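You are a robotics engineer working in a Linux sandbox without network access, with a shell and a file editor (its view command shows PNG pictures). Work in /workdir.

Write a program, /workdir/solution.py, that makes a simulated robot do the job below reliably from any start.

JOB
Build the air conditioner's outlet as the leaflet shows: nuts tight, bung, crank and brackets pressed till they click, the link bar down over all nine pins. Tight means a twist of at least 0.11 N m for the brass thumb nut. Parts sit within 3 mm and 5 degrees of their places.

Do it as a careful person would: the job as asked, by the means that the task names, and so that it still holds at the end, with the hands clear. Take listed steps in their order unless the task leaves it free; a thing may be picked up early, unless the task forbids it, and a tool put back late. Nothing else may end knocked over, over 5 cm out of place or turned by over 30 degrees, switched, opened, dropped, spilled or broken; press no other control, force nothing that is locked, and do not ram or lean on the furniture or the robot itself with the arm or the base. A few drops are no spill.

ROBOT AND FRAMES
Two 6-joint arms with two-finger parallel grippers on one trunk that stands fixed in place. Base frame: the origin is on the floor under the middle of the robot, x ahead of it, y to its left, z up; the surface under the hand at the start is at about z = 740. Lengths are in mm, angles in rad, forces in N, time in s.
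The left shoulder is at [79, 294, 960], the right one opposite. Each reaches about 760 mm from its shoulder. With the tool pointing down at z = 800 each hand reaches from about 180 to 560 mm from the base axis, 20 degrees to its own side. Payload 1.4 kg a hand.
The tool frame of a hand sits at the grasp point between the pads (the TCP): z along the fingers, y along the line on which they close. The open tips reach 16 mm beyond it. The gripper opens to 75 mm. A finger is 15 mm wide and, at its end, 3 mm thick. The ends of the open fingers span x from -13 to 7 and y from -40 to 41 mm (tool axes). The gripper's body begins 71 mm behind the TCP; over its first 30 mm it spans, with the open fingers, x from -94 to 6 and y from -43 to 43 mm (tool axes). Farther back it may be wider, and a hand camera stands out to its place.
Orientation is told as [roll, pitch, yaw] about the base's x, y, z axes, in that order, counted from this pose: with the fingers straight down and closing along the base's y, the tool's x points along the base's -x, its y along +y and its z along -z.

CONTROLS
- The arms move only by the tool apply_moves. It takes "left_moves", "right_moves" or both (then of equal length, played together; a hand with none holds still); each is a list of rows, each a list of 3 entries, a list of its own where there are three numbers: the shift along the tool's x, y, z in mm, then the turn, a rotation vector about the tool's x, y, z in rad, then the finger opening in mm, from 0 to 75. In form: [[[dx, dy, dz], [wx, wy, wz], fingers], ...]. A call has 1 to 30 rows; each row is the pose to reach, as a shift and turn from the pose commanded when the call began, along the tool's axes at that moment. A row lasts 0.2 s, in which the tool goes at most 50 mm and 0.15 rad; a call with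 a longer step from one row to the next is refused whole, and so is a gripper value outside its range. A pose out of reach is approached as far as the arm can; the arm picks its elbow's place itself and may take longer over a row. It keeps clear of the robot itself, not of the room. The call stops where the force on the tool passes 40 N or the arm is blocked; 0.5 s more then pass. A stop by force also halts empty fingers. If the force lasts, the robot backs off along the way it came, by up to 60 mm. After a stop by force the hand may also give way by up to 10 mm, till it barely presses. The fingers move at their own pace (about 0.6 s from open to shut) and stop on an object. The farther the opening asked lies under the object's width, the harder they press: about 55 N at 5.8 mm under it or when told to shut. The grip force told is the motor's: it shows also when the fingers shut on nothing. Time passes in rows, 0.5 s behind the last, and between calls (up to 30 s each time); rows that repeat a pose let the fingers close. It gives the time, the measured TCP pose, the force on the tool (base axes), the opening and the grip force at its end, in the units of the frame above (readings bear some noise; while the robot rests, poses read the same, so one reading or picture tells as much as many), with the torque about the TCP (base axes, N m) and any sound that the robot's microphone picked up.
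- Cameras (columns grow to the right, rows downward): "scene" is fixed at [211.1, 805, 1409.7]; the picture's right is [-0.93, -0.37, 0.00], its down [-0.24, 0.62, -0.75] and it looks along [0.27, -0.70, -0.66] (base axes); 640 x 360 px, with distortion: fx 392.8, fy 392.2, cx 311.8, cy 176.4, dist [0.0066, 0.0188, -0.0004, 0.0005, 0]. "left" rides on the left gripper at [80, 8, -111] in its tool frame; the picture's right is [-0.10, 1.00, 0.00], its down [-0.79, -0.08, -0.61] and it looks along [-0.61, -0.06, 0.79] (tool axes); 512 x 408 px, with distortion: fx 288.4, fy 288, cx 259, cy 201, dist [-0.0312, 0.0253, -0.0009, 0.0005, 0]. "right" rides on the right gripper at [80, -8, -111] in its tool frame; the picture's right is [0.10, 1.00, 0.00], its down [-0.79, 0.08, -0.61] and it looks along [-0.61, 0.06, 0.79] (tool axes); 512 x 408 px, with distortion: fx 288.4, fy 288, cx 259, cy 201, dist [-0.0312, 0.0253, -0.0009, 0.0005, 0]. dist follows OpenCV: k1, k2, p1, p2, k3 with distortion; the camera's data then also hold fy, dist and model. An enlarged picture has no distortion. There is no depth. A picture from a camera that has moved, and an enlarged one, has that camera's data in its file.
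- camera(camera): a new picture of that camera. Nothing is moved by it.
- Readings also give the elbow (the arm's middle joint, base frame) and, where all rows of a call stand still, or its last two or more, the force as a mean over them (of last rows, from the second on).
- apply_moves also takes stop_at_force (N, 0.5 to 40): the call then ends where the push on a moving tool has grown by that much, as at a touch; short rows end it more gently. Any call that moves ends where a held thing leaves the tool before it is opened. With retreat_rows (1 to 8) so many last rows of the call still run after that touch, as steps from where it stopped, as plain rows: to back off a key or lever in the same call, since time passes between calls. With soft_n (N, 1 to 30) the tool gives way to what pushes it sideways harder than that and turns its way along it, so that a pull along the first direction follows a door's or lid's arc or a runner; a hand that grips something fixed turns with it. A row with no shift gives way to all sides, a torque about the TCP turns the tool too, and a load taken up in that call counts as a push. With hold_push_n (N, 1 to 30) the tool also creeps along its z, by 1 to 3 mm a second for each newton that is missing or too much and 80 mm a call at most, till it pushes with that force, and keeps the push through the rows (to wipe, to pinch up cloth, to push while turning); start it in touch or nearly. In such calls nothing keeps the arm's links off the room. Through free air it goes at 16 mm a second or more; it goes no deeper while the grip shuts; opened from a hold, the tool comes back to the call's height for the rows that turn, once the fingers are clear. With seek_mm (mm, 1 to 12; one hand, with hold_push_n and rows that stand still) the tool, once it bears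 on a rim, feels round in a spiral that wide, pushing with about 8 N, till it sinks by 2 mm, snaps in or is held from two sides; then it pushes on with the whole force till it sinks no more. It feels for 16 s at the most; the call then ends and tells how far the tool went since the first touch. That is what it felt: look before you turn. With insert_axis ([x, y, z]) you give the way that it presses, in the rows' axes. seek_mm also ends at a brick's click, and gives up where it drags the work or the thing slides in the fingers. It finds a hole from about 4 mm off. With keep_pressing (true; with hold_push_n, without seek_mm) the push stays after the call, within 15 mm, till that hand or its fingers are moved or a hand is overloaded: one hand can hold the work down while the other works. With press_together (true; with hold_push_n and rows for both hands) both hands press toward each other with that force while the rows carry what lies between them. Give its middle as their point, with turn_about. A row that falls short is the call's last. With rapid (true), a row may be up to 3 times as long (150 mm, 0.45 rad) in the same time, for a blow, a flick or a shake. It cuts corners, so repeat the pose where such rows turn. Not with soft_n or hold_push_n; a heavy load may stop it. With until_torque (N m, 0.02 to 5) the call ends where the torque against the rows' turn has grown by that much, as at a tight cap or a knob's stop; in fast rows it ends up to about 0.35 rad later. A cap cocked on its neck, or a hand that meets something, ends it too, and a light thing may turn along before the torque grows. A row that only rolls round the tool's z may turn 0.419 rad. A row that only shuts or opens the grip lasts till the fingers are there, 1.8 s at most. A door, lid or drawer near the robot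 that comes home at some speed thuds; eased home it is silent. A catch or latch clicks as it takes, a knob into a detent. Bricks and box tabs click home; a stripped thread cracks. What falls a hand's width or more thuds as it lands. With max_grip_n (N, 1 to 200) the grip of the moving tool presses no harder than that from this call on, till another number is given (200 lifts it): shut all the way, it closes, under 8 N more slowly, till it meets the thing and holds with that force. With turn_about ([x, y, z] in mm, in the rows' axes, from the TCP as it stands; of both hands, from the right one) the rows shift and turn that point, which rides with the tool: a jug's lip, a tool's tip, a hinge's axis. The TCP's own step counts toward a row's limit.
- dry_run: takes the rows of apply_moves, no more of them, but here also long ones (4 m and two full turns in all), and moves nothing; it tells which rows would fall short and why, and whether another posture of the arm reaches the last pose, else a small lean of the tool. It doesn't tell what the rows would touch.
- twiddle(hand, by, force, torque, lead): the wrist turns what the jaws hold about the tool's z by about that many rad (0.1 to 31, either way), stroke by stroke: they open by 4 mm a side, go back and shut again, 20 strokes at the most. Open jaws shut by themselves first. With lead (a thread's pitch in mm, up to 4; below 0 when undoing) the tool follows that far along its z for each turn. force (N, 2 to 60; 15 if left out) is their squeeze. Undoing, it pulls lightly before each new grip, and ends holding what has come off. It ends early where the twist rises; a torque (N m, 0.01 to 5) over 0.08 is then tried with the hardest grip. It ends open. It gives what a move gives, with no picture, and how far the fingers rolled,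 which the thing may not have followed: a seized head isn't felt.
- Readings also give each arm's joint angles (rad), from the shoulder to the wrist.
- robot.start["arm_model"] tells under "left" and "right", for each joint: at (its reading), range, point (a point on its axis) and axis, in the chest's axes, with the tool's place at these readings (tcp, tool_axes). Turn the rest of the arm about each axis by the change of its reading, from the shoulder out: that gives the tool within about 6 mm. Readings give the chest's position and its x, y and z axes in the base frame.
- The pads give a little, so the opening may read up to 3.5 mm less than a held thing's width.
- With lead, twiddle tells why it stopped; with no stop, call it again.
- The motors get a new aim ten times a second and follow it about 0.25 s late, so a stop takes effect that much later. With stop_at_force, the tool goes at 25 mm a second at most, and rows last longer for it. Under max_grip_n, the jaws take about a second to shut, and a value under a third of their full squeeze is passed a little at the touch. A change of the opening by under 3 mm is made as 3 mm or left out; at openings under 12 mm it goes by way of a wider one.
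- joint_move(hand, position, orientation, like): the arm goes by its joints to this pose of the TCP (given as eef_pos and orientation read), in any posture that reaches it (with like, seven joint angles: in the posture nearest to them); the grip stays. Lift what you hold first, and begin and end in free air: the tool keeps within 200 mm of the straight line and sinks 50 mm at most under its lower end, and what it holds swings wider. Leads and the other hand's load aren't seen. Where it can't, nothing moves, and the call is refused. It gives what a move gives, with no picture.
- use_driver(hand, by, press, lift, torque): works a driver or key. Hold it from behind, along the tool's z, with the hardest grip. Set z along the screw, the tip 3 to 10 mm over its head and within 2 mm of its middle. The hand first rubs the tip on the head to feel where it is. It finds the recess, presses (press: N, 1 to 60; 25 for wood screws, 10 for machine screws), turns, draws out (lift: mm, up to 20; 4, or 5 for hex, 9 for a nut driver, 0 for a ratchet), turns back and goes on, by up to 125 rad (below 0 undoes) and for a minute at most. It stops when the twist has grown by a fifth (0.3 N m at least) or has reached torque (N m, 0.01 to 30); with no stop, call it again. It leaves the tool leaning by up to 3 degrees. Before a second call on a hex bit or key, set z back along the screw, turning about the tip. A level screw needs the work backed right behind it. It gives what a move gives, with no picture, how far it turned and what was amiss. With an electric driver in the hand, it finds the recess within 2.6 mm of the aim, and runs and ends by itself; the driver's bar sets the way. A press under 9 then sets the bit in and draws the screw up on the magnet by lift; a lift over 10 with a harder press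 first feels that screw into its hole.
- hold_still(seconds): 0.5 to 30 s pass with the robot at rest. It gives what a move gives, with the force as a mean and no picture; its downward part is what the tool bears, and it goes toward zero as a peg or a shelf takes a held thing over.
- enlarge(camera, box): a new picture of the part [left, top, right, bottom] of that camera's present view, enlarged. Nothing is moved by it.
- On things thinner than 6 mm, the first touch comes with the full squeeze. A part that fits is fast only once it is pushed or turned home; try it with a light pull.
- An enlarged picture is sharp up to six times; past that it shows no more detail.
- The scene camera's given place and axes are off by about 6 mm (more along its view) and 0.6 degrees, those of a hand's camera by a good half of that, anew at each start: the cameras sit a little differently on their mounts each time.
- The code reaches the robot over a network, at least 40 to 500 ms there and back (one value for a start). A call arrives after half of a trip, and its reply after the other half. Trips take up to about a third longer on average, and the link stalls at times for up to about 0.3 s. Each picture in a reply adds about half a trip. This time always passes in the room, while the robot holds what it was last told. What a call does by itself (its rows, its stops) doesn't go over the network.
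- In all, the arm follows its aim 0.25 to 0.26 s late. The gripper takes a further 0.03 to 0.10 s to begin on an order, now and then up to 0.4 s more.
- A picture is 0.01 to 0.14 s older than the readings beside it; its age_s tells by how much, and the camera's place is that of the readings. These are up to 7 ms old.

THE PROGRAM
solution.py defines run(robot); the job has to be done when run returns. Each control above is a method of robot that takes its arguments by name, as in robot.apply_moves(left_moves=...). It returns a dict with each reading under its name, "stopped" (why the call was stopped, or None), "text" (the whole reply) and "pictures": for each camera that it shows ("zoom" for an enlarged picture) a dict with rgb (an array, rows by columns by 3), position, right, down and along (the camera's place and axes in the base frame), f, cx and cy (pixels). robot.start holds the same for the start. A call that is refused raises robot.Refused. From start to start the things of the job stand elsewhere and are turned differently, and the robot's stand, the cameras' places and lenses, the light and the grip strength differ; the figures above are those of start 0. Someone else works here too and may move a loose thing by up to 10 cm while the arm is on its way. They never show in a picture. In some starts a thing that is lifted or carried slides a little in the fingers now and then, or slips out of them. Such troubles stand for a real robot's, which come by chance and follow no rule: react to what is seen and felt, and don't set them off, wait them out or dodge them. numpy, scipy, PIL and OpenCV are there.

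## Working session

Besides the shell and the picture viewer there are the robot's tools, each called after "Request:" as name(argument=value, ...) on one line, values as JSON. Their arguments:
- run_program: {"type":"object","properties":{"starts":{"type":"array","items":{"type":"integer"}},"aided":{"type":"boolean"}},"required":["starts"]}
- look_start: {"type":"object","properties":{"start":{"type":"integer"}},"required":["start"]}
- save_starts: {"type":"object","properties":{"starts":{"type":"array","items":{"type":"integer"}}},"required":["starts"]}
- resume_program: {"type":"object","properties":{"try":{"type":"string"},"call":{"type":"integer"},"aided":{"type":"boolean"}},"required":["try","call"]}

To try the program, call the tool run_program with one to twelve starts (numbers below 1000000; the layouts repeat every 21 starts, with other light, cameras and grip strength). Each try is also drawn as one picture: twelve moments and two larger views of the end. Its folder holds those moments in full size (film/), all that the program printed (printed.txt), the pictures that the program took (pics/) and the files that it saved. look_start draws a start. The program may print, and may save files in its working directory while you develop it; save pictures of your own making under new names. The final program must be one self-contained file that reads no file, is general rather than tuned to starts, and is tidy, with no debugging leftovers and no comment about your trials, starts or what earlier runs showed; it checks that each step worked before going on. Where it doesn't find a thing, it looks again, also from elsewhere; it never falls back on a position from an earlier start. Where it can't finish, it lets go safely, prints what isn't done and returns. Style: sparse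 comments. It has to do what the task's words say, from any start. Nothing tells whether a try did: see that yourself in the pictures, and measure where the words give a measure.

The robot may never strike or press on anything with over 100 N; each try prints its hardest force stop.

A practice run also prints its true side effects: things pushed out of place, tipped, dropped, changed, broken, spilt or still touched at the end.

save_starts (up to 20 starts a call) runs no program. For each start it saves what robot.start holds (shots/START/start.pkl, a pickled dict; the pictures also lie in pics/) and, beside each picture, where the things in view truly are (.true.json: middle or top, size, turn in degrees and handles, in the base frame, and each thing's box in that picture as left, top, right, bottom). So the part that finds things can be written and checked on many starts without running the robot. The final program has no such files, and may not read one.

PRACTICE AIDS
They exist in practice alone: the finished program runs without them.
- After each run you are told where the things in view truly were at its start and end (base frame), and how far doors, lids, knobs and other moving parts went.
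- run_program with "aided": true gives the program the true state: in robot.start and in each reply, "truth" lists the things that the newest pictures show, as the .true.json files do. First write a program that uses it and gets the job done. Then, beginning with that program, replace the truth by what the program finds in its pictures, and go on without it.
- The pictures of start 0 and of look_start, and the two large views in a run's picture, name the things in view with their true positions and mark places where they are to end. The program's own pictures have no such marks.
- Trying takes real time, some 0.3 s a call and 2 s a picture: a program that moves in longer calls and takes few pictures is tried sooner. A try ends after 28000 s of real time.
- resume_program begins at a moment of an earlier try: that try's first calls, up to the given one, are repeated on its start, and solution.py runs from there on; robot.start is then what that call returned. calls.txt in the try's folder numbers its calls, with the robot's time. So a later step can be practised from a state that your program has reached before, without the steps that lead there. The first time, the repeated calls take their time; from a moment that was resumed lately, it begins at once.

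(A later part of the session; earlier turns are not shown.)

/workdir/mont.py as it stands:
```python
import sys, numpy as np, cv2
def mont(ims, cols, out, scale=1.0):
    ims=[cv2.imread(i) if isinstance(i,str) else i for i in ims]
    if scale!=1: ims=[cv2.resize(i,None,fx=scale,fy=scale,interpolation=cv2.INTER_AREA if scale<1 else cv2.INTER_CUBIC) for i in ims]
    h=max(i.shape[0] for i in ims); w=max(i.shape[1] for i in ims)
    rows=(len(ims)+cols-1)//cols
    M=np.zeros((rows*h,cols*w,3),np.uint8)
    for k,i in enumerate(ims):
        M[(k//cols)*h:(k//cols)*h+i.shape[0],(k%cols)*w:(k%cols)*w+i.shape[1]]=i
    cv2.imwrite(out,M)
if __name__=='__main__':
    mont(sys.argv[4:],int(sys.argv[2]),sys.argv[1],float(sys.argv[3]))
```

View /workdir/v/a.jpg

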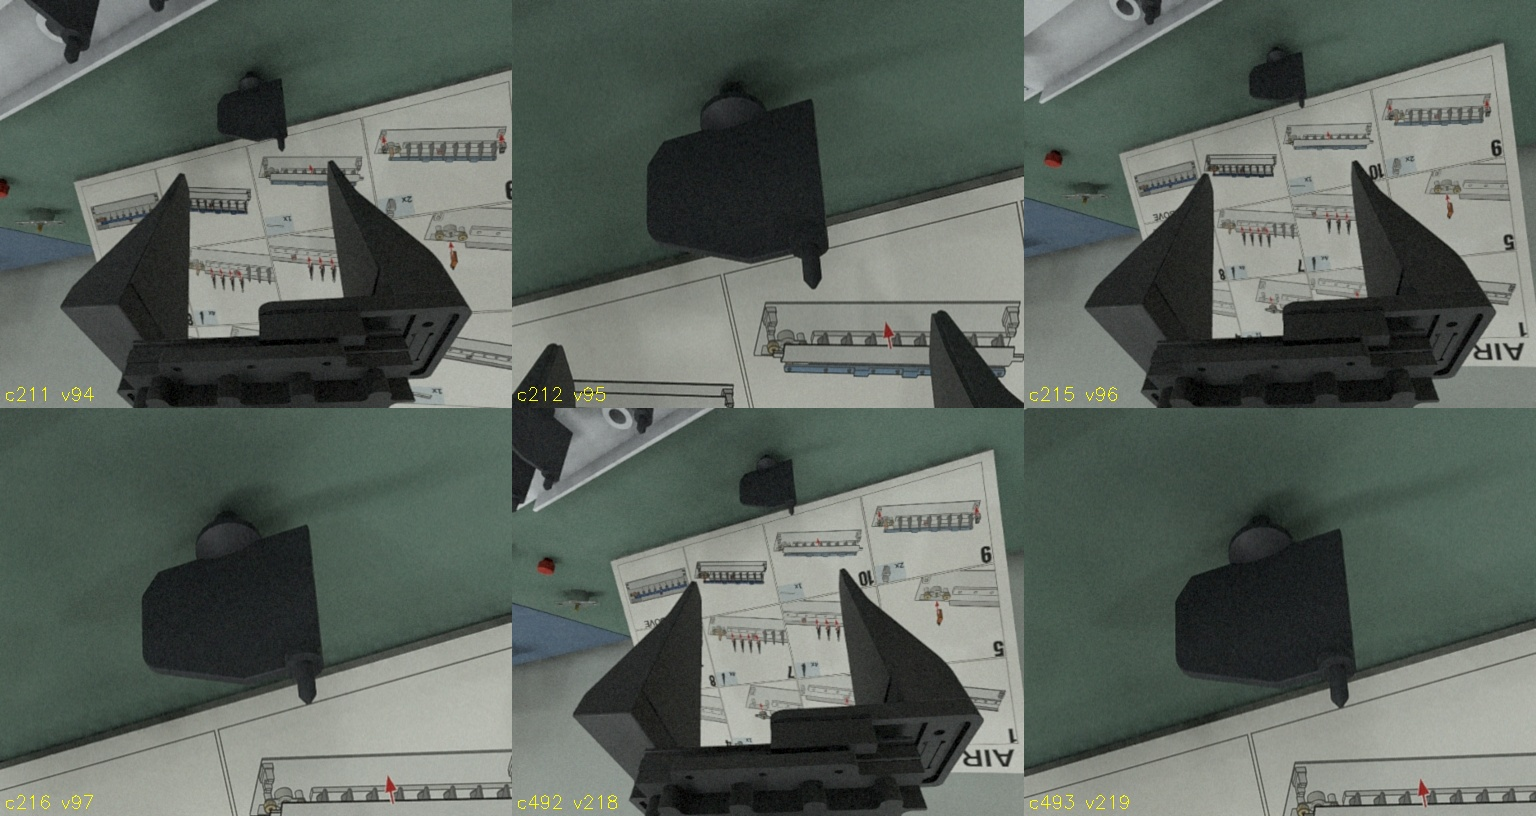

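```bash
cd /workdir && sed -n '/thing bracket/,$p' runs/021_start16/out.txt | grep -v "trim" | cut -c1-150 | awk '!/thing/ || /bracket/' | head -100
```

```text
  80 c51   thing bracket [612.4 -63.2 745.6] y90 t90 w1.36
  80 c51   thing bracket [ 705.1 -288.7  745.7] y-90 t90 w1.31
  80 c51 FIT bracket [-195.   -39.     4.7] cpu25
 107 c54     v28 see bracket 0.76/166 s2 [ 0.1  0.3 -0.1 -2.6  0.2  0. ] 
 107 c54   examine bracket True [613.4 -62.3 745.9] y86 t88 w1.29
 107 c54 PRINT again: no grip reaches the bracket and its place
 123 c57     v30 see bracket 0.74/168 s3 [ 0.1  0.3 -0.6 -2.6  0.2  0. ] 
 123 c57   examine bracket True [613.1 -62.1 745.7] y86 t88 w1.26
 123 c57 PRINT again: no grip reaches the bracket and its place
 139 c60     v32 see bracket 0.73/168 s2 [ 0.   0.3  0.2 -2.5  0.2  0. ] 
 139 c60   examine bracket True [613.1 -61.5 746. ] y86 t88 w1.29
 139 c60 PRINT again: no grip reaches the bracket and its place
 154 c63     v34 see bracket 0.75/168 s2 [ 0.   0.3 -0.1 -2.5  0.1  0. ] 
 154 c63   examine bracket True [612.6 -60.2 745.9] y88 t88 w1.30
 154 c63 PRINT again: no grip reaches the bracket and its place
 171 c66     v36 see bracket 0.73/168 s2 [ 0.   0.3  0.6 -2.3 -0.   0. ] 
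 171 c66   examine bracket True [613.1 -60.  746.1] y90 t88 w1.21
 171 c66 PRINT again: no grip reaches the bracket and its place
 186 c69     v38 see bracket 0.74/169 s2 [ 0.   0.3 -0.3 -2.5  0.2  0. ] 
 186 c69   examine bracket True [612.5 -61.  745.8] y87 t88 w1.26
 186 c69 PRINT again: no grip reaches the bracket and its place
 202 c72     v40 see bracket 0.73/168 s2 [ 0.   0.3  0.5 -2.4  0.1  0. ] 
 202 c72   examine bracket True [613.8 -62.  746.1] y88 t88 w1.31
 202 c72 PRINT again: no grip reaches the bracket and its place
 218 c75     v42 see bracket 0.74/169 s2 [ 0.1  0.3 -0.  -2.4  0.2  0. ] 
 218 c75   examine bracket True [613.1 -62.  745.9] y86 t88 w1.24
 218 c75 PRINT again: no grip reaches the bracket and its place
 232 c78     v44 see bracket 0.75/168 s2 [ 0.   0.3 -0.1 -2.4  0.1  0. ] 
 232 c78   examine bracket True [613.3 -61.8 745.9] y88 t88 w1.24
 232 c78 PRINT again: no grip reaches the bracket and its place
 247 c81     v46 see bracket 0.76/168 s2 [ 0.1  0.3  0.  -2.4  0.1  0. ] 
 247 c81   examine bracket True [613.3 -61.8 745.9] y88 t88 w1.27
 247 c81 PRINT again: no grip reaches the bracket and its place
 264 c84     v48 see bracket 0.73/168 s2 [ 0.   0.3 -0.4 -2.4  0.2  0. ] 
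 264 c84   examine bracket True [612.7 -61.  745.8] y87 t88 w1.26
 264 c84 PRINT again: no grip reaches the bracket and its place
 279 c87     v50 see bracket 0.72/168 s2 [ 0.   0.3 -0.3 -2.4  0.2  0. ] 
 279 c87   examine bracket True [612.5 -60.7 745.8] y87 t88 w1.22
 279 c87 PRINT again: no grip reaches the bracket and its place
 279 c87 FITTED bracket False base [515.3  66.4 739.8] y-90 t0
 279 c87 PRINT not done: bracket
 279 c87 FIT bracket [195.  -39.    4.7] cpu193
 296 c90     v52 see bracket 0.74/168 s2 [ 0.1  0.3  0.8 -2.3  0.1  0. ] 
 296 c90   examine bracket True [613.  -60.2 746.2] y88 t88 w1.26
 296 c90  carry bracket right w30.0 cost17.3 from [624.8 -42.  758.2] y-123 t38 to [ 480.  -340.2  758.6] y-90 t40 table
 314 c93     v53 see bracket 0.77/150 s15 [-0.6 -4.1  0.8  0.4  0.8  1.1] 
 317 c95     v54 see bracket 0.87/139 s4 [-0.8 -0.8  0.2  0.7  0.2  0.7] 
 319 c97     v55 see bracket 0.88/159 s4 [-0.1 -0.3  0.7  0.9  0.1  0.6] 
 329 c104     v56 held bracket 0.78/118 s2 [-0.7  0.  -1.   0.4  0.7 -0.2] 
 329 c104  picked inhand [-0.6  0.  -0.6  0.   1.  -0. ]
 329 c104  place w 29.0 49.4
 335 c107     v57 held bracket 0.80/82 s5 [ 0.4 -0.   0.  -0.1 -1.5 -0.2] 
 339 c109  placed F [-3.5  1.2  3.9]
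 348 c114     v58 see parts block 0.94/94 s2 [-0.5  0.3  1.5  0.1 -0.  -0.1] 
 348 c115     v59 see bracket 0.86/180 s2 [-0.1 -0.1 -1.3  0.7 -1.  -0. ] 
 348 c115   examine bracket True [ 480.7 -361.9  745.6] y-145 t89 w1.43
 348 c115  carry bracket right w30.0 cost10.0 from [ 480.3 -325.9  757.5] y89 t44 to [ 562.5 -235.9  781. ] y90 t45 parts block
 358 c118     v60 see bracket 0.69/146 s3 [ 1.   0.1  0.7 -0.5  1.1 -0.1] 
 361 c120     v61 see bracket 0.73/109 s5 [ 0.1 -1.5  0.1  0.5  0.6 -0.4] 
 364 c122     v62 see bracket 0.83/76 s3 [ 0.2 -1.2 -0.3  0.2  0.5 -0.5] 
 370 c127     v63 held bracket 0.84/105 s1 [-0.8 -0.2  0.8  0.6  0.3  0.2] 
 370 c127  picked inhand [-0.4  0.1  0.1  0.7 -0.1  0.3]
 370 c127  place w 29.2 50.2
 376 c130     v64 see parts block 1.00/107 s10 [ 2.4 -0.1  4.3  0.   0.4  0.1] 
 376 c131     v65 see parts block 1.00/35 s2 [ 1.4  0.2  1.8  0.  -0.  -0. ] 
 376 c131     v65 held bracket 0.86/101 s0 [ 0.1 -0.  -0.4  0.2  0.1 -0.1] 
 379 c133     v66 see parts block 1.00/37 s2 [ 1.3  0.2  1.6 -0.  -0.   0. ] 
 379 c133     v66 held bracket 0.80/101 s0 [ 0.3 -0.1 -0.5  0.2  0.1 -0. ] 
 379 c133    misfit [ 3.4 -0.1] [ 1.2 -3.2] F [array([-3. ,  1.6,  0.9])]
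 381 c135     v67 see parts block 1.00/37 s2 [ 0.7  0.6  1.2 -0.   0.   0.1] 
 381 c135     v67 held bracket 0.83/101 s0 [ 0.3 -0.1 -0.4  0.1  0.1  0. ] 
 381 c135    misfit [ 2.  -0.6] [ 0.9 -1.8] F [array([ 0.2, -0.4,  0.5])]
 383 c137     v68 see parts block 1.00/35 s1 [ 0.8  0.3  1.2 -0.  -0.   0.1] 
 383 c137     v68 held bracket 0.83/101 s0 [ 0.2 -0.  -0.3  0.1  0.1  0. ] 
 383 c137    misfit [ 2.  -1.1] [ 1.7 -1. ] F [array([ 3.2, -0.1, -0.2])]
 385 c139     v69 see parts block 1.00/37 s0 [ 0.5  0.1  1.4 -0.3  0.3  0.1] 
 385 c139     v69 held bracket 0.82/102 s0 [ 0.2 -0.  -0.3  0.1  0.   0. ] 
 385 c139    misfit [1.  7.7] [ 0.1 -1. ] F [array([-4.5,  0.1,  1.3])]
 387 c140  placed F [-4.9  1.5  0.4]
 397 c145     v70 see base 0.91/64 s2 [-0.4  1.  -0.   0.1  0.1  0.1] 
 397 c146     v71 see bracket 0.86/150 s4 [-6.2 -0.8  0.8 -0.3  1.5 -0.1] 
 397 c146  carry bracket right w30.0 cost2.5 from [ 559.8 -224.1  784.1] y90 t2 to [ 476.6 -127.6  780.9] y90 t0 base
 402 c148     v72 see bracket 0.54/140 s17 [ 4.7 -0.8 -1.5 -1.8 -0.3 -0.6] BAD
 402 c148 PRINT again: the bracket does not lie as it did
 407 c150     v73 see base 0.94/64 s4 [ 0.8  1.6  1.   0.2 -0.1  0. ] 
 407 c151     v74 see bracket 0.85/138 s2 [-0.4  0.   1.9  0.4  1.3  0.5] 
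 407 c151  carry bracket right w30.0 cost2.5 from [ 560.5 -224.1  785.2] y91 t2 to [ 476.7 -127.6  780.9] y90 t0 base
 412 c153     v75 see bracket 0.49/146 s13 [ 3.4 -0.7 -2.1 -1.8  0.4 -0.2] BAD
 412 c153 PRINT again: the bracket does not lie as it did
 416 c155     v76 see base 0.95/63 s3 [-0.   1.6  0.6  0.1 -0.   0.1] 
 416 c156     v77 see bracket 0.82/138 s0 [-0.6  0.1  0.8 -0.2  0.6 -0.2] 
 416 c156  carry bracket right w30.0 cost2.5 from [ 560.4 -223.8  785.7] y91 t3 to [ 476.8 -127.5  780.9] y90 t0 base
 421 c158     v78 see bracket 0.44/146 s16 [ 4.  -0.5 -1.8 -1.6  0.3 -0.1] BAD
 421 c158 PRINT again: the bracket does not lie as it did
 425 c160     v79 see base 0.92/62 s2 [ 0.3  1.   0.2  0.1 -0.   0.1] 
 425 c161     v80 see bracket 0.87/137 s0 [ 0.3 -0.  -0.2 -0.  -0.   0. ] 
 425 c161  carry bracket right w30.0 cost2.5 from [ 560.2 -223.8  776.6] y91 t3 to [ 476.9 -127.4  771.9] y90 t0 base
 430 c163     v81 see bracket 0.47/146 s13 [ 3.4 -0.6 -1.9 -1.6  0.4 -0.1] BAD
 430 c163 PRINT again: the bracket does not lie as it did
 435 c165     v82 see base 0.94/63 s3 [ 0.2  1.6  0.9  0.2 -0.1  0.1] 
```

```bash
cd /workdir && python mont.py v/a.jpg 3 1 runs/021_start16/v0{28,53,65,68,71,72}.jpg
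```

```text
(no output)
```

View /workdir/v/a.jpg

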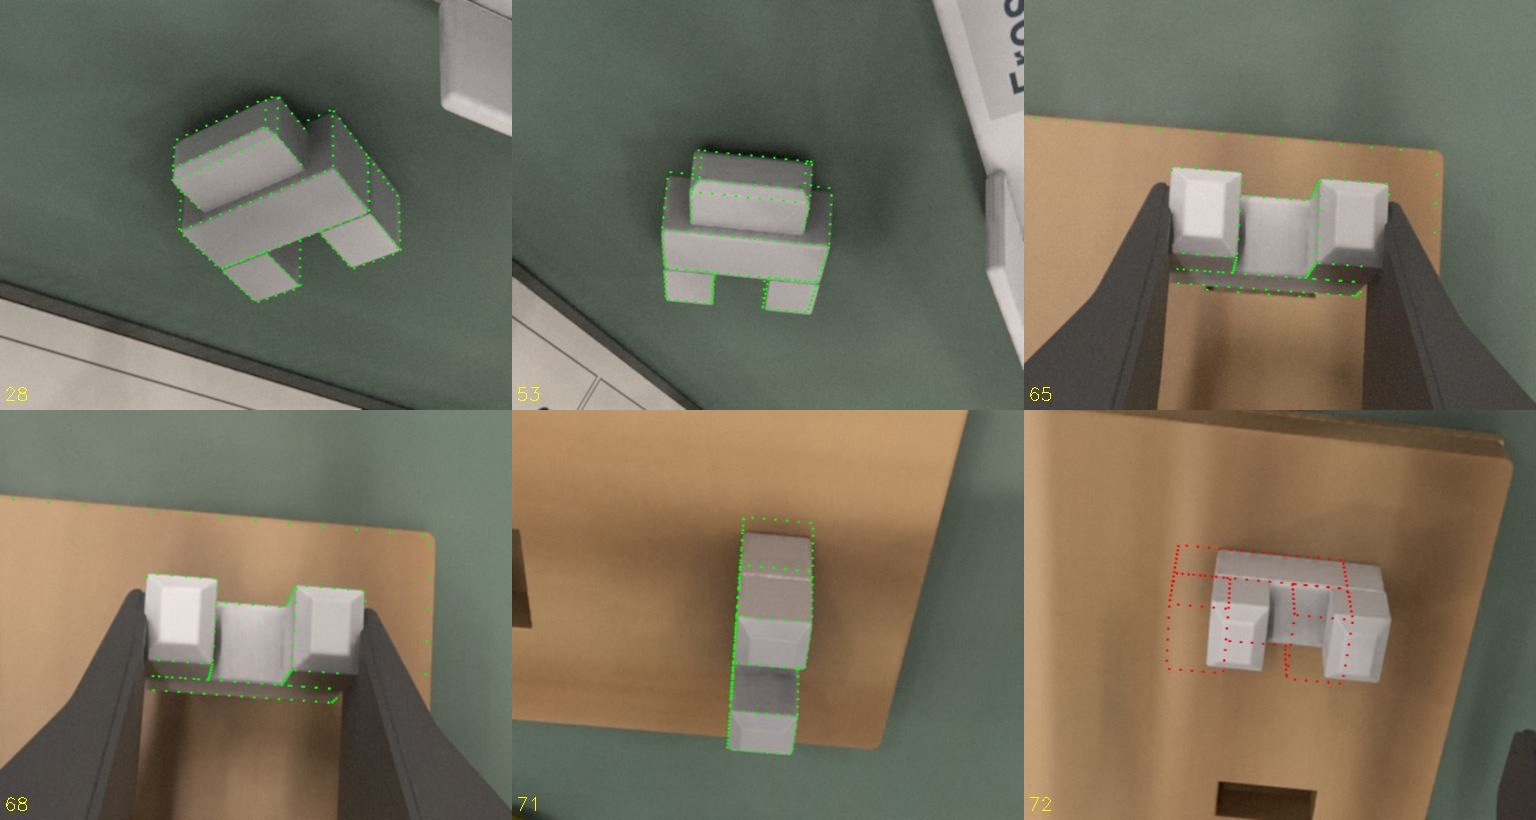

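```bash
cd /workdir && sed -n '/FIT motor/,$p' runs/021_start0/out.txt | grep -v "trim\| thing \| see \| held " | cut -c1-190 | head -130
```

```text
1164 c682 FIT motor [158.   13.    3.9] cpu101
1176 c686   examine motor True [ 292.9 -335.4  739.9] y-47 t0 w1.22
1176 c686  carry motor right w28.2 cost2.5 from [ 292.8 -335.5  759.4] y133 t0 to [ 535.1 -112.7  763.2] y89 t0 base
1199 c697  picked inhand [-0.5  0.1  0.1 -0.1 -0.2  0.1]
1199 c697  place w 26.7 55.1
1209 c703    misfit [1.5 1.4] [-0.2 -1.4] F [array([-1.3, -0.2,  0.9])]
1212 c705    misfit [1.6 0.9] [-0.6 -1.4] F [array([ 0.9, -0.6,  0.2])]
1215 c707    misfit [2.3 0.3] [-1.6 -1.6] F [array([-4.1, -1.2,  0.2])]
1218 c709    misfit [ 0.9 13. ] [ 0.5 -0.6] F [array([-4.3, -1.2,  0.3])]
1221 c710  placed F [ 4.7  2.  -0.3]
1226 c714  measure motor [158.8  12.5   5.7] [ 0.4  0.3 -0.4] ray [-4.4 -0.   9. ] base [528.5  48.4] -91.3
1226 c714    misfit [1.1 2. ] [ 0.8 -0.5] F []
1226 c714 FITTED motor True base [528.5  48.4 739.8] y-91 t0
1226 c714 FIT nut [132.   13.   23.3] cpu108
1235 c718   examine nut True [248.8  73.3 740.1] y-0 t0 w1.40
1235 c718  carry nut right w19.8 cost3.0 from [248.8  76.4 762. ] y-90 t10 to [536.4 -81.6 785. ] y-46 t10 base
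1254 c729  picked inhand [ 0.5 -0.  -1.   0.   0.1  0.5]
1254 c729  place w 18.1 55.0
1264 c735    misfit [2.7 0.8] [-2.2  1.4] F [array([0.2, 0.5, 0.8])]
1268 c737    misfit [ 1.  -1.1] [-0.9 -0.4] F [array([ 4.5,  2.7, -0.2])]
1271 c739    misfit [3.2 0.6] [-2.   2.4] F [array([ 1.8,  1. , -0.2])]
1276 c741    misfit [ 2.9 15.6] [-0.2  2.8] F [array([-4.6, -1.5,  3.3])]
1280 c743    misfit [ 2.6 15.4] [0.1 2.6] F [array([-5.2, -0.4,  7.5])]
1285 c747    misfit [1.1 1.2] [-1.   0.1] F [array([-4.9, -2.2, -0.1])]
1288 c749    misfit [ 2.1 -1.1] [-1.9  0.8] F [array([2.9, 1.6, 0. ])]
1291 c751    misfit [ 2.1 -1.1] [-2.   0.7] F [array([4.3, 2.5, 0.4])]
1294 c753    misfit [ 1.8 15.8] [-1.6  0.6] F [array([-3.8, -2.3,  4.5])]
1298 c755    misfit [ 1.  15.6] [-0.9  0.3] F [array([-6.9, -2.7,  7. ])]
1304 c759    misfit [1.4 1.3] [-1.1  0.7] F [array([0.2, 0.5, 0.2])]
1307 c761    misfit [ 2.1 -0.2] [-1.3  1.7] F [array([ 6.1,  2.8, -0.9])]
1310 c763    misfit [ 1.6 -1.1] [-1.5  0.4] F [array([ 2.2,  1.4, -0.8])]
1313 c765    misfit [ 1.2 15.6] [-1.2 -0.4] F [array([-3.4, -1.3,  3.9])]
1316 c767    misfit [ 1.  15.6] [-0.8 -0.6] F [array([-5.1, -2.5,  7.9])]
1322 c771    misfit [ 1.3 -0.4] [-1.3  0.2] F [array([-5.4, -4.1, -0.2])]
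1325 c773    misfit [ 0.9 -0.4] [-0.9  0.2] F [array([ 2.6,  1.1, -0.1])]
1328 c775    misfit [0.9 0.8] [-0.1  0.9] F [array([-4.6, -2.7, -0.1])]
1331 c777    misfit [ 1.3 15.6] [-1.   0.9] F [array([-4.7, -2.5,  3.3])]
1335 c779    misfit [ 0.7 15.6] [-0.3  0.6] F [array([2.6, 3.3, 9.3])]
1341 c783    misfit [ 2.3 -0.6] [-2.1  0.9] F [array([-1.5, -0.7,  0.3])]
1344 c785    misfit [ 1.9 -0. ] [-0.7  1.8] F [array([ 1.3,  0.5, -0.5])]
1347 c787    misfit [2.1 0.8] [-0.7  1.9] F [array([-4.2, -2.4,  0.5])]
1350 c789    misfit [ 1.9 15.4] [0.5 1.9] F [array([5.6, 3.8, 5.7])]
1354 c791    misfit [ 1.9 15.3] [0.7 1.8] F [array([1.8, 2.2, 8.9])]
1359 c795    misfit [ 0.2 -0.6] [0.2 0.1] F [array([-8.4, -5. ,  0.1])]
1362 c797    misfit [ 1.2 15.6] [-1.  -0.5] F [array([0.9, 1.3, 5.8])]
1366 c799    misfit [ 1.  15.4] [-0.7 -0.7] F [array([-2.8, -0.4,  8.1])]
1372 c803    misfit [ 1.7 -0. ] [-1.6  0.6] F [array([-3.5, -2.7,  0.1])]
1375 c805    misfit [ 1.5 -0.6] [-1.4  0.5] F [array([-3.5, -2.5,  0.3])]
1378 c807    misfit [ 2.2 -1. ] [-2.   0.6] F [array([ 4.4,  3. , -0.7])]
1381 c809    misfit [ 1.7 15.7] [-1.7 -0.3] F [array([5. , 3.3, 7.6])]
1385 c811    misfit [ 1.2 15.6] [-1.  -0.5] F [array([-1.2,  0.4,  8.4])]
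1390 c815    misfit [1.6 0.1] [-0.9  1.2] F [array([-5.8, -2.7, -0.2])]
1393 c817    misfit [ 2.2 -0.1] [-1.3  1.8] F [array([-3.7, -1.7,  0.3])]
1396 c819    misfit [ 2.2 -0.2] [-1.4  1.6] F [array([ 1.1,  0.1, -0.2])]
1400 c821    misfit [ 1.1 15.6] [-1.1  0.1] F [array([6.7, 4.5, 4.9])]
1403 c823    misfit [ 0.8 15.5] [-0.7 -0.1] F [array([-0.5,  1.1,  8.8])]
1409 c827    misfit [0.7 1.3] [-0.6  0.4] F [array([-3.1, -3.3,  0.4])]
1412 c829    misfit [ 1.6 15.7] [-1.4  0.7] F [array([2.6, 1.5, 5.5])]
1416 c831    misfit [ 1.  15.4] [-0.9  0.5] F [array([-5.6, -2.3,  6.4])]
1422 c835    misfit [ 2.5 -0.9] [-2.4  0.7] F [array([ 3. ,  2. , -0.9])]
1425 c837    misfit [ 2.7 -1.1] [-2.6  0. ] F [array([ 3.8,  2.3, -0.7])]
1428 c839    misfit [ 1.9 -0.4] [-1.8  0.5] F [array([-1.9, -0.9, -0.5])]
1431 c841    misfit [ 1.7 15.6] [-1.7 -0.2] F [array([3.8, 2.9, 5.2])]
1434 c843    misfit [ 1.2 15.5] [-1.1 -0.5] F [array([-5.6, -1.7,  8.7])]
1440 c847    misfit [ 1.2 -1. ] [-1.1 -0.5] F [array([ 3.2,  1.5, -0.4])]
1443 c849    misfit [1.9 0.2] [-1.9 -0.3] F [array([-1.5, -1.5, -0.3])]
1446 c851    misfit [2.1 0.3] [-2.1  0.2] F [array([ 2.3,  1.4, -2.7])]
1449 c853    misfit [ 1.4 15.5] [-1.  1.] F [array([-4.3, -2.1,  3.6])]
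1453 c855    misfit [ 0.8 15.4] [-0.3  0.7] F [array([-7.1, -3.1,  7.9])]
1456 c858  place w 17.3 54.9
1468 c863  placed F [1.2 1.1 2.2]
1472 c865 PRINT again: the nut does not go in
1478 c869   examine nut True [246.7  77.4 740. ] y-0 t0 w1.41
1478 c869  carry nut right w19.8 cost2.8 from [247.2  78.2 762.3] y-120 t0 to [532.6 -82.9 785.4] y-47 t0 base
1504 c884  picked inhand [0.8 0.  0.6 0.1 0.1 0.9]
1504 c884  place w 18.1 55.3
1515 c890    misfit [ 1.4 -0. ] [-0.9  1. ] F [array([-3.3, -2.3,  0.2])]
1518 c892    misfit [ 2.2 -1.6] [-2.1  0.6] F [array([-1.1, -2.5, -0.2])]
1520 c894    misfit [ 2.1 -0.8] [-1.7  1.2] F [array([-1. , -1.1, -1.5])]
1524 c896    misfit [ 1.1 14. ] [-0.7  0.7] F [array([0.5, 0.3, 1.6])]
1527 c898    misfit [1.  8.4] [-0.7  0.6] F [array([1.3, 0.4, 0.7])]
1530 c899  placed F [-3.9 -3.3  0.5]
1534 c903  measure nut [131.9  13.1  29.1] [  0.2  -0.1 165. ] ray [2.9 3.  9.1] base [524.3  49.1] -92.0
1534 c903    misfit [0.1 5.8] [-0.1  0.1] F []
1534 c903  stroke ('right', 10, array([ 1. ,  0. , 12.5]), np.float64(112.5), np.float64(-67.5))
1540 c907  measure nut [131.9  13.1  29.3] [-0.  -0.2  0. ] ray [5.2 2.2 8.2] base [525.1  49.7] -91.9
1544 c910  measure nut [131.9  13.3  29. ] [ 0.3 -0.3  0. ] ray [5.8 2.6 7.7] base [524.5  49.9] -91.9
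1559 c914    turn {'until_torque': 0.09} True 26 F [2.  1.3 0.3] M [0.05, -0.11, 0.04] w 19.2 16.3 yaw-67
1569 c919  measure nut [132.1  13.4  28.7] [ 0.2 -0.3  0. ] ray [5.8 2.8 7.6] base [521.9  51.8] -92.2
1586 c924    turn {'until_torque': 0.09} True 26 F [-10.1  -4.5  -0.9] M [0.03, -0.09, 0.09] w 19.2 16.4 yaw-67
1595 c929  measure nut [132.1  13.3  28.4] [ 0.  -0.3 -0. ] ray [5.8 2.9 7.6] base [520.1  53.7] -92.9
1608 c932    turn {'until_torque': 0.09} True 26 F [5.9 1.6 1.1] M [-0.02, -0.06, 0.04] w 19.2 15.6 yaw-67
1617 c937  measure nut [132.1  13.3  27.9] [ 0.1 -0.4 -0. ] ray [5.7 2.8 7.7] base [518.8  53.8] -93.1
1632 c941    turn {'until_torque': 0.09} True 26 F [8.4 4.2 1.3] M [-0.04, 0.07, 0.08] w 19.2 16.1 yaw-67
1642 c946  measure nut [132.1  13.3  27.5] [-0.1 -0.4 -0. ] ray [5.7 2.9 7.7] base [517.   54.7] -93.6
1660 c952    turn {'until_torque': 0.09} True 26 F [2.7 1.2 0.1] M [-0.08, 0.0, 0.06] w 18.9 16.0 yaw-67
1669 c957  measure nut [132.1  13.2  27.1] [ 0.  -0.3  0. ] ray [5.8 3.  7.6] base [515.   55.5] -94.3
1682 c960    turn {'until_torque': 0.09} True 26 F [-7.  -3.6  0.1] M [-0.07, -0.01, -0.05] w 18.9 15.9 yaw-67
1691 c965  measure nut [132.1  13.3  26.7] [ 0.2 -0.4  0. ] ray [5.7 3.  7.7] base [513.1  56.6] -94.5
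1702 c967    turn {'until_torque': 0.09} True 26 F [8.9 3.8 1.3] M [-0.08, 0.15, 0.06] w 17.8 16.7 yaw-67
1711 c972  measure nut [132.   13.2  26.2] [-0.1 -0.2  0. ] ray [5.7 3.1 7.6] base [511.4  58.2] -95.3
1725 c976    turn {'until_torque': 0.09} True 26 F [5.9 1.9 1.9] M [-0.07, 0.11, 0.09] w 17.8 16.4 yaw-67
1735 c981  measure nut [131.9  13.1  25.7] [-0.1 -0.3  0. ] ray [5.7 3.  7.6] base [510.2  59.7] -95.6
1748 c984    turn {'until_torque': 0.09} True 26 F [-2.8 -1.4  0.3] M [-0.08, -0.04, 0.04] w 17.8 16.6 yaw-67
1757 c989  measure nut [131.8  13.1  25.1] [-0.1 -0.3 -0. ] ray [5.5 3.2 7.7] base [508.7  60.8] -95.9
1777 c995    turn {'until_torque': 0.09} True 26 F [-5.2 -2.4  0.2] M [0.06, -0.01, 0.02] w 17.8 16.1 yaw-67
1786 c1000  measure nut [132.   13.2  25. ] [ 0.  -0.3 -0. ] ray [5.7 3.2 7.6] base [506.6  62.2] -96.5
1798 c1003    turn {'until_torque': 0.09} True 26 F [ 7.5  4.1 -0.3] M [-0.08, 0.2, 0.04] w 17.8 16.5 yaw-67
1808 c1008  measure nut [131.7  13.1  24.3] [-0.1 -0.1 -0. ] ray [5.6 3.2 7.6] base [504.5  65.8] -97.2
1822 c1012    turn {'until_torque': 0.09} True 26 F [2.9 2.  0.1] M [0.0, -0.01, 0.06] w 17.8 16.4 yaw-67
1831 c1017  measure nut [131.9  13.1  24.1] [-0.3 -0.2 -0. ] ray [5.5 3.5 7.6] base [502.6  67.8] -98.2
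1846 c1023     ! r F [5.7 3.5 0.4] M [-0.06, -0.06, -0.07] z785.6 w 17.8 stopped in row 6 (right hand): the torque grew by the amount asked; the commanded pose is now the measured one
1846 c1023    turn {'until_torque': 0.09} False 26 F [5.7 3.5 0.4] M [-0.06, -0.06, -0.07] w 17.8 16.8 yaw81
1851 c1025     ! r F [5.3 3.6 0.7] M [0.01, 0.09, -0.08] z785.4 w 17.6 stopped in row 6 (right hand): the torque grew by the amount asked; the commanded pose is now the measured one
1851 c1025    turn {'until_torque': 0.2} False 24 F [5.3 3.6 0.7] M [0.01, 0.09, -0.08] w 17.6 52.9 yaw71
1855 c1029  measure nut [132.2  13.1  24.6] [-0.  -0.2  0. ] ray [ 5.5 -0.7  8.3] base [511.1  67.1] -102.2
1855 c1029 FITTED nut True base [511.1  67.1 739.7] y-102 t0
1855 c1029 FIT nut [184.   13.   23.3] cpu133
1863 c1033   examine nut True [ 621.6 -148.8  740.1] y0 t0 w1.48
1863 c1033  carry nut right w19.8 cost4.3 from [ 616.2 -148.8  761.2] y180 t30 to [ 479.2 -115.6  784.2] y-177 t30 base
1887 c1047  picked inhand [-0.  -0.1 -0.3 -0.   0.1 -0.1]
1887 c1047  place w 18.6 54.9
1896 c1053    misfit [0.5 2.9] [ 0.5 -0. ] F [array([-1.5, -0.6,  1.4])]
1899 c1055    misfit [ 0.7 12.3] [ 0.4 -0.5] F [array([-0.4,  0. ,  1. ])]
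1902 c1056  placed F [-3.8 -1.5  2.4]
1907 c1060  measure nut [184.   12.9  29.1] [ -0.2  -0.2 105. ] ray [ 2.  -7.3  6.5] base [510.1  65.5] -102.1
1907 c1060    misfit [0.1 5.9] [ 0.  -0.1] F []
1907 c1060  stroke ('right', 5, array([ 1. ,  0. , 12.5]), np.float64(115.0), np.float64(-65.0))
1915 c1064  measure nut [183.6  13.1  29.2] [ 0.1 -0.1  0. ] ray [4.1 3.  8.6] base [510.   68.1] -102.0
1919 c1067  measure nut [183.6  13.1  29.3] [ 0.4 -0.1  0. ] ray [4.7 3.3 8.2] base [510.3  68.5] -102.0
```

```bash
cd /workdir && sed -n '/1919 c1067/,$p' runs/021_start0/out.txt | grep -v "trim\| thing \| see base" | cut -c1-190 | awk '/FIT crank/{f=1} f{print;next} {a[NR]=$0} END{}' | head -70;  sed -n '/1919 c1067/,/FIT crank/p' runs/021_start0/out.txt | grep "turn\|measure" | tail -8 | cut -c1-170
```

```text
2215 c1182 FIT crank [158.   13.   25.6] cpu142
2215 c1184     v506 see motor 0.85/54 s1 [ 1.2  0.8 -0.3  0.3  0.9  0.5] 
2215 c1184  measure motor [157.8  13.4   5.5] [-0.3  0.3  0. ] ray [5.  2.1 8.4] base [510.2  74.6] -108.6
2215 c1184    misfit [ 1.5 -0.1] [-1.   0.9] F []
2225 c1187     v507 see parts block 0.86/84 s2 [-0.2  0.2  1.3  0.2  0.  -0. ] 
2225 c1188     v508 see crank 0.91/119 s2 [-0.   0.2  1.1 -1.9 -0.3 -0. ] 
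2225 c1188   examine crank True [ 437.  -324.1  746.8] y103 t90 w1.40
2225 c1188  carry crank right w12.9 cost12.9 from [ 425.2 -326.1  759.3] y-169 t2 to [ 324.5 -156.5  759. ] y126 t0 table
2231 c1191     v509 see crank 0.93/108 s1 [-0.4  0.4  0.7 -0.5 -0.   0.1] 
2234 c1193     v510 see crank 0.94/107 s3 [ 0.4  0.5  0.4 -0.4  0.   0. ] 
2238 c1195     v511 see crank 0.87/137 s4 [ 0.  -0.6 -0.3 -0.4  0.  -0.1] 
2245 c1200     v512 held crank 0.87/101 s0 [-0.2 -0.1  0.2  0.7  0.1  0.2] 
2245 c1200  picked inhand [-0.3  0.   0.   0.3  0.1  0.2]
2245 c1200  place w 11.9 55.0
2251 c1203     v513 held crank 0.90/76 s0 [ 0.   0.  -0.1  0.4  0.1 -0. ] 
2256 c1205  placed F [-1.1 -0.2  4.4]
2266 c1210     v514 see parts block 0.99/89 s5 [ 1.3  2.3 -0.8  0.3  0.   0.1] 
2266 c1211     v515 see crank 0.87/159 s3 [ 0.3  0.1  0.8 -0.8  2.7  0.1] 
2266 c1211   examine crank True [ 329.8 -167.7  746.8] y49 t89 w1.33
2266 c1211  carry crank left w28.1 cost8.2 from [ 299.  -140.1  758.1] y122 t49 to [483.3 -71.  806. ] y-109 t40 base
2282 c1215     v516 see crank 0.74/69 s3 [-1.   0.4  1.  -0.9 -0.9 -0.1] 
2285 c1217     v517 see crank 0.47/81 s1 [-0.8  0.5  0.4  0.3 -0.3 -0.1] BAD
2285 c1217 PRINT again: the crank does not lie as it did
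2291 c1220     v518 see parts block 0.93/101 s4 [ 0.3  1.1  2.1 -0.3 -0.   0. ] 
2291 c1221     v519 see crank 0.87/131 s3 [ 0.1  0.1  1.4 -1.1  1.5 -0. ] 
2291 c1221   examine crank True [ 329. -167.  747.] y35 t90 w1.37
2291 c1221  carry crank left w28.1 cost8.6 from [ 298.2 -138.8  758.6] y120 t50 to [483.5 -70.  806. ] y-109 t40 base
2298 c1224     v520 see crank 0.75/66 s3 [-1.7 -0.3  0.6 -0.6  0.3  0.3] 
2302 c1226     v521 see crank 0.53/85 s2 [-1.2  0.6  0.4 -0.3 -0.3 -0.3] BAD
2302 c1226 PRINT again: the crank does not lie as it did
2307 c1229     v522 see parts block 0.96/100 s3 [ 0.4  1.3  1.6 -0.3 -0.1  0. ] 
2307 c1230     v523 see crank 0.88/130 s2 [ 0.1  0.2  1.1 -1.2  1.5 -0. ] 
2307 c1230   examine crank True [ 329.1 -167.   746.9] y34 t90 w1.37
2307 c1230  carry crank left w28.1 cost8.6 from [ 298.3 -138.8  758.5] y120 t50 to [483.5 -70.  806. ] y-109 t40 base
2314 c1233     v524 see crank 0.65/70 s4 [-1.9 -0.5 -0.2 -0.5  0.3  0.3] 
2318 c1235     v525 see crank 0.57/84 s2 [-0.8  0.2  0.8 -0.2 -0.4 -0.2] 
2321 c1237     v526 see crank 0.57/120 s3 [-0.5  0.6  0.3 -0.7 -0.4 -0.8] 
2333 c1244     v527 held crank 0.72/105 s4 [-1.1  0.3  1.2 -1.2  0.5  1.2] 
2333 c1244  picked inhand [-0.7 -0.1  0.1 -0.9  0.2  1.1]
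2333 c1244  place w 27.0 55.1
2342 c1248     v529 held crank 0.79/92 s1 [-0.3 -0.   0.5 -0.1  0.4  0.2] 
2346 c1250     v530 held crank 0.80/93 s0 [-0.3 -0.   0.2 -0.   0.   0.1] 
2346 c1250    misfit [2.5 0.5] [2.3 1. ] F [array([ 5.2, -0.9,  0.5])]
2349 c1252     v531 held crank 0.77/93 s0 [-0.1  0.   0.2 -0.1  0.1  0.1] 
2349 c1252    misfit [ 0.2 -0.7] [0.1 0. ] F [array([ 0.3,  0.7, -0.4])]
2352 c1254     v532 held crank 0.73/92 s0 [-0.  -0.   0.1  0.1  0.1  0. ] 
2352 c1254    misfit [0.1 4.3] [0.1 0.1] F [array([ 5. , -2.3, -1.3])]
2355 c1255  placed F [ 3.3 -0.4  0.5]
2356 c1256     ! l F [-5.5  3.   5.4] M [-0.01, 0.03, 0.04] z808.3 w 27.0
2357 c1257     ! l F [ 4.4 -0.9  9. ] M [0.0, 0.15, 0.03] z807.2 w 27.0
2358 c1258     ! l F [-4.   0.7 11.7] M [-0.22, 0.18, -0.03] z805.7 w 27.0
2359 c1259     ! l F [-1.9 -0.4 14.5] M [-0.18, 0.22, 0.03] z804.7 w 27.0
2360 c1260     ! l F [-0.2 -0.3 17.5] M [-0.17, 0.16, 0.07] z803.7 w 27.0
2361 c1261     ! l F [-1.6  0.1 20.7] M [-0.38, 0.27, -0.01] z801.7 w 27.0
2362 c1262     ! l F [-0.6 -0.5 25.6] M [-0.36, 0.39, 0.0] z799.9 w 27.0
2364 c1263     ! l F [ 0.3 -1.4 26.1] M [-0.55, 0.45, -0.13] z795.5 w 27.0 heard: snap
2365 c1264     ! l F [-1.7  0.2 17.5] M [-0.16, 0.1, -0.02] z802.6 w 27.0
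2366 c1265     ! l F [ 4.6 -3.   7. ] M [-0.13, 0.1, -0.04] z806.2 w 27.0
2367 c1266     ! l F [-6.6  2.3  4.4] M [-0.18, -0.14, 0.14] z807.1 w 27.0
2368 c1267     ! l F [-10.3   3.7   4.7] M [-0.12, -0.2, 0.16] z808.1 w 27.0
2369 c1268     ! l F [ 1.6 -0.8 -1.1] M [-0.11, -0.18, 0.19] z809.7 w 27.0
2373 c1272     v534 see crank 0.73/107 s2 [ 0.2 -0.3  4.  -0.3  0.   0.1] 
2373 c1272  measure crank [158.1  13.7  29. ] [ 0.  -0.2  0.1] ray [-1.   0.3  9.9] base [511.3  71. ] -108.7
2373 c1272    misfit [0.7 3.4] [0.1 0.7] F []
2373 c1272 FITTED crank True base [511.3  71.  739.7] y-109 t0
2382 c1274 END cpu157
2173 c1162  measure nut [183.4  13.1  24.3] [ 0.1 -0.1  0. ] ray [4.3 3.8 8.2] base [501.8  75.6] -105.2
2185 c1165    turn {'until_torque': 0.09} True 26 F [-6.5 -3.1  0.2] M [0.04, -0.21, -0.02] w 17.8 16.6 yaw-64
2194 c1170  measure nut [183.6  13.   24.1] [-0.2 -0.3  0. ] ray [4.3 3.8 8.2] base [500.1  76.2] -105.4
2207 c1176     ! r F [3.7 1.8 0.7] M [-0.07, 0.02, -0.09] z785.0 w 18.1 stopped in row 3 (right hand): the torque grew by the amount asked; the commanded pose is now the 
2207 c1176    turn {'until_torque': 0.09} False 26 F [3.7 1.8 0.7] M [-0.07, 0.02, -0.09] w 18.1 16.6 yaw108
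2211 c1178     ! r F [2.  1.  0.9] M [-0.1, -0.07, -0.06] z784.9 w 17.3 stopped in row 6 (right hand): the torque grew by the amount asked; the commanded pose is now the 
2211 c1178    turn {'until_torque': 0.2} False 24 F [2.  1.  0.9] M [-0.1, -0.07, -0.06] w 17.3 54.9 yaw101
2215 c1182  measure nut [183.6  13.2  24.5] [-0.2 -0.1  0. ] ray [4.3 2.4 8.7] base [509.9  74.4] -108.6
```

```bash
cd /workdir && sed -n '/FIT bung/,/FIT nut/p' runs/021_start9/out.txt | grep -v "trim\| thing \| held \|misfit" | grep -v "see base 0.9\|see base 1.0\|see bung 0.[6-9]" | cut -c1-190 | head -80
```

```text
  80 c51 FIT bung [-20.   42.    6.2] cpu29
 116 c55     v27 see parts block 0.98/74 s1 [-0.7 -0.9  0.1 -0.2  0.1 -0.1] 
 116 c56   examine bung True [ 249.1 -220.9  740.1] y0 t0 w1.45
 116 c56  carry bung left w17.0 cost3.5 from [ 248.3 -217.7  765.2] y105 t20 to [548.6 134.3 770.9] y165 t20 base
 132 c68  picked inhand [ 0.  -0.   0.7 -0.4  0.1  0.3]
 132 c68  place w 15.1 59.0
 150 c82     v39 see base 0.52/113 s15 [-1.   0.1 -0.9 -0.1  0.2  0.1] BAD
 152 c84     v40 see base 0.48/120 s20 [-1.2  0.6 -1.3 -0.   0.3  0.1] BAD
 154 c86     v41 see base 0.44/108 s10 [-1.1 -0.1 -0.8 -0.1  0.2  0.1] BAD
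 174 c102     v49 see base 0.89/109 s8 [-0.3 -0.8  0.1 -0.  -0.  -0.1] 
 197 c122     v59 see base 0.77/237 s10 [-0.2 -0.   0.9 -0.  -0.1  0.4] 
 199 c124     v60 see base 0.42/96 s3 [-0.5  0.  -0.3 -0.   0.1  0. ] BAD
 202 c126     v61 see base 0.82/109 s3 [-0.2  0.2 -0.5  0.1  0.1 -0. ] 
 204 c128     v62 see base 0.79/111 s0 [ 0.  -0.  -0.2  0.   0.   0. ] 
 211 c134     v65 see base 0.78/238 s10 [-1.1 -0.1  1.  -0.1 -0.1  0. ] 
 213 c136     v66 see base 0.72/108 s3 [ 0.5  0.2 -0.  -0.   0.   0. ] 
 216 c138     v67 see base 0.73/108 s5 [ 0.5  0.3 -0.1  0.   0.   0. ] 
 218 c140     v68 see base 0.78/113 s10 [ 0.8  0.1  0.4  0.1 -0.1 -0. ] 
 225 c146     v71 see base 0.87/237 s27 [-1.1 -0.4  1.6 -0.  -0.2 -0.3] 
 227 c148     v72 see base 0.72/113 s2 [ 0.3 -0.2  0.1  0.  -0.  -0. ] 
 229 c150     v73 see base 0.50/113 s11 [ 0.1  0.1  0.8  0.  -0.2 -0. ] BAD
 231 c152     v74 see base 0.86/117 s18 [ 1.1 -0.6  0.8  0.  -0.2 -0.1] 
 241 c160     v78 see base 0.63/135 s25 [-0.4  0.3 -1.2 -0.   0.3  0.1] 
 253 c170     v83 see base 0.76/237 s12 [ 0.4 -1.3  1.1 -0.1 -0.2 -0.1] 
 255 c172     v84 see base 0.59/110 s2 [ 0.2 -0.4  0.   0.  -0.  -0. ] BAD
 263 c178     v87 see base 0.83/239 s24 [-0.9 -0.2  1.8 -0.1 -0.3 -0.1] 
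 265 c180     v88 see base 0.67/107 s6 [ 0.4  0.4  0.4 -0.  -0.1  0. ] 
 267 c182     v89 see base 0.74/106 s6 [ 0.6  0.2 -0.2  0.   0.1  0. ] 
 269 c184     v90 see base 0.73/106 s6 [ 0.6  0.2  0.  -0.   0.   0. ] 
 276 c190     v93 see base 0.80/239 s30 [ 1.6 -1.1  1.7 -0.1 -0.3 -0.4] 
 276 c191  place w 15.7 59.0
 287 c196  placed F [ 1.8 -4.9  0.8]
 292 c198 PRINT again: the bung does not go in
 295 c201     v96 see parts block 0.98/75 s1 [-0.3 -0.5 -0.1 -0.2  0.1 -0.1] 
 295 c202   examine bung True [ 252.8 -221.8  740.1] y0 t0 w1.45
 295 c202  carry bung left w17.0 cost3.7 from [ 251.9 -218.6  765.2] y105 t20 to [537.8 133.2 770.9] y165 t20 base
 310 c214  picked inhand [-1.   0.1 -1.2 -0.2 -0.3  0. ]
 310 c214  place w 14.6 58.4
 331 c230     v109 see base 0.77/235 s18 [-0.9 -1.2  1.3 -0.  -0.2  0.2] 
 333 c232     v110 see base 0.72/104 s12 [-1.3 -0.2 -0.5 -0.1  0.2  0. ] 
 335 c234     v111 see base 0.67/106 s1 [-0.3 -0.1  0.  -0.   0.   0. ] 
 337 c236     v112 see base 0.63/109 s2 [ 0.1  0.1  0.3 -0.  -0.   0. ] 
 345 c242     v115 see base 0.89/234 s23 [-0.3 -0.5  1.5 -0.2 -0.2 -0.3] 
 347 c244     v116 see base 0.83/107 s1 [ 0.1 -0.2  0.1 -0.   0.   0. ] 
 349 c246     v117 see base 0.84/110 s2 [ 0.3 -0.   0.3  0.  -0.   0. ] 
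 351 c248     v118 see base 0.80/111 s2 [ 0.2 -0.2  0.2  0.  -0.  -0. ] 
 361 c256     v122 see base 0.76/109 s8 [ 0.5  0.5 -0.1 -0.   0.   0. ] 
 363 c258     v123 see base 0.78/113 s7 [ 0.4  0.4  0.2 -0.  -0.   0.1] 
 365 c260     v124 see base 0.81/110 s3 [ 0.1  0.2  0.1 -0.   0.   0.1] 
 377 c270  place w 15.4 58.9
 392 c275  placed F [-1.4  5.   0. ]
 395 c277 PRINT again: the base does not lie as it did
 399 c280     v131 see parts block 0.99/75 s1 [-0.4 -0.7  0.1 -0.2  0.1 -0.1] 
 399 c281   examine bung True [ 255.6 -222.6  740.1] y-0 t0 w1.46
 399 c281  carry bung left w17.0 cost3.8 from [ 254.7 -219.3  765.1] y105 t20 to [536.9 134.  771.2] y165 t20 base
 412 c292  picked inhand [ 1.3  0.1  0.9  0.2  0.4 -0.3]
 412 c292  place w 14.9 58.3
 431 c306     v143 see base 0.80/238 s7 [-0.8 -0.   0.8 -0.1 -0.1  0.2] 
 433 c308     v144 see base 0.68/105 s12 [-0.9  0.4 -0.5 -0.   0.1  0. ] 
 435 c310     v145 see base 0.59/109 s1 [-0.2  0.1 -0.1 -0.   0.   0. ] BAD
 437 c312     v146 see base 0.55/108 s2 [-0.1  0.3 -0.2 -0.   0.   0.1] BAD
 445 c318     v149 see base 0.88/237 s16 [-0.3 -0.2  1.4 -0.2 -0.2 -0.2] 
 447 c320     v150 see base 0.79/113 s1 [-0.1 -0.   0.  -0.   0.   0. ] 
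 449 c322     v151 see base 0.81/113 s0 [ 0.1 -0.1  0.1 -0.  -0.   0. ] 
 451 c324     v152 see base 0.81/117 s13 [ 0.5 -0.3  0.9 -0.  -0.2 -0.1] 
 461 c332     v156 see base 0.79/116 s3 [ 0.4  0.2  0.1 -0.   0.   0. ] 
 463 c334     v157 see base 0.78/115 s5 [ 0.3  0.3  0.4 -0.  -0.1  0.1] 
 465 c336     v158 see base 0.78/114 s4 [ 0.2  0.3  0.2 -0.  -0.   0.1] 
 477 c346  place w 15.4 59.1
 492 c351  placed F [-0.9 -0.2  0.2]
 495 c353 PRINT again: the base does not lie as it did
 499 c356     v165 see parts block 0.99/75 s1 [ 0.5 -0.3 -0.1 -0.1  0.1  0. ] 
 499 c357   examine bung True [ 258.9 -223.5  740.1] y-0 t0 w1.46
 499 c357  carry bung left w17.0 cost4.0 from [ 258.1 -220.3  765.2] y105 t20 to [534.7 134.9 771.2] y166 t20 base
 519 c372  picked inhand [-0.3  0.   0.4  0.4  0.1 -0.3]
 519 c372  place w 14.6 59.2
 542 c390     v179 see base 0.70/106 s2 [-0.1  0.3  0.2 -0.  -0.   0. ] 
 552 c398     v183 see base 0.76/107 s5 [-0.3  0.1 -0.5 -0.   0.2  0.1] 
 554 c400     v184 see base 0.78/110 s2 [ 0.2  0.  -0.  -0.1  0.   0.1] 
 556 c402     v185 see base 0.78/112 s10 [ 0.5  0.2  0.7 -0.  -0.2  0.1] 
```

```bash
cd /workdir && grep "thing motor" runs/021_start9/out.txt | head -3; sed -n '/FIT motor/,/FIT nut/p' runs/021_start9/out.txt | grep -v "trim\| thing " | cut -c1-150 | head -14;  grep -n "again: the nut is not" -B8 runs/021_start9/out.txt | cut -c1-150 | grep -v trim;  grep  "turn .*False" -A3 runs/021_start9/out.txt | grep "turn\|measure"| cut -c1-170
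```

```text
  80 c51   thing motor [ 674.1 -164.8  739.6] y54 t0 w1.34
1241 c931   thing motor [ 674.7 -165.8  739.4] y-126 t0 w1.33
1329 c981   thing motor [ 674.6 -165.2  739.5] y-126 t0 w1.30
1153 c881 FIT motor [158.   13.    3.9] cpu147
1168 c885   examine motor False [ 674.1 -164.8  739.6] y54 t0 w1.34
1171 c888   examine motor False [ 674.1 -164.8  739.6] y54 t0 w1.34
1171 c888   forget motor [ 674.1 -164.8  739.6] y54 t0
1171 c888 PRINT again: the motor is not where it seemed to be
1253 c935   examine motor False [ 674.7 -165.8  739.4] y-126 t0 w1.33
1256 c938   examine motor False [ 674.7 -165.8  739.4] y-126 t0 w1.33
1256 c938   forget motor [ 674.7 -165.8  739.4] y-126 t0
1256 c938 PRINT again: the motor is not where it seemed to be
1260 c940     v423 see base 0.73/93 s7 [ 2.4 -1.1 -2.4 -0.2 -0.2 -0.1] 
1340 c985   examine motor False [ 674.6 -165.2  739.5] y-126 t0 w1.30
1343 c988   examine motor False [ 674.6 -165.2  739.5] y-126 t0 w1.30
1343 c988   forget motor [ 674.6 -165.2  739.5] y-126 t0
1343 c988 PRINT again: the motor is not where it seemed to be
1733-2126 c1438   forget motor [ 674.  -163.5  739.7] y-126 t0
1734-2126 c1438 PRINT again: the motor is not where it seemed to be
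1735-2126 c1438 FITTED motor False base [484.5 116.3 739.4] y-87 t0
1736-2126 c1438 PRINT not done: motor
1737-2126 c1438 FIT nut [132.   13.   23.3] cpu227
1739-2130 c1440   forget nut [ 531.2 -313.3  739.8] y0 t0
1740-2130 c1440   forget nut [ 531.2 -313.3  739.8] y0 t0
1741:2130 c1440 PRINT again: the nut is not where it seemed to be
2574 c1694    turn {'until_torque': 0.09} False 24 F [-5.2 -2.7 -1.9] M [0.04, 0.0, -0.05] w 18.9 16.6 yaw84
2578 c1696     ! r F [3.3 1.8 0.6] M [0.01, 0.01, -0.06] z782.4 w 18.6 stopped in row 6 (right hand): the torque grew by the amount asked; the commanded pose is now the m
2578 c1696    turn {'until_torque': 0.2} False 24 F [3.3 1.8 0.6] M [0.01, 0.01, -0.06] w 18.6 51.4 yaw74
2899 c1851    turn {'until_torque': 0.09} False 26 F [-9.1 -4.1  0.5] M [0.02, -0.05, -0.05] w 18.1 16.2 yaw102
2902 c1853     ! r F [-8.8 -4.3  1.1] M [0.01, -0.03, -0.04] z782.5 w 17.6 stopped in row 5 (right hand): the torque grew by the amount asked; the commanded pose is now t
2902 c1853    turn {'until_torque': 0.2} False 24 F [-8.8 -4.3  1.1] M [0.01, -0.03, -0.04] w 17.6 58.6 yaw95
```

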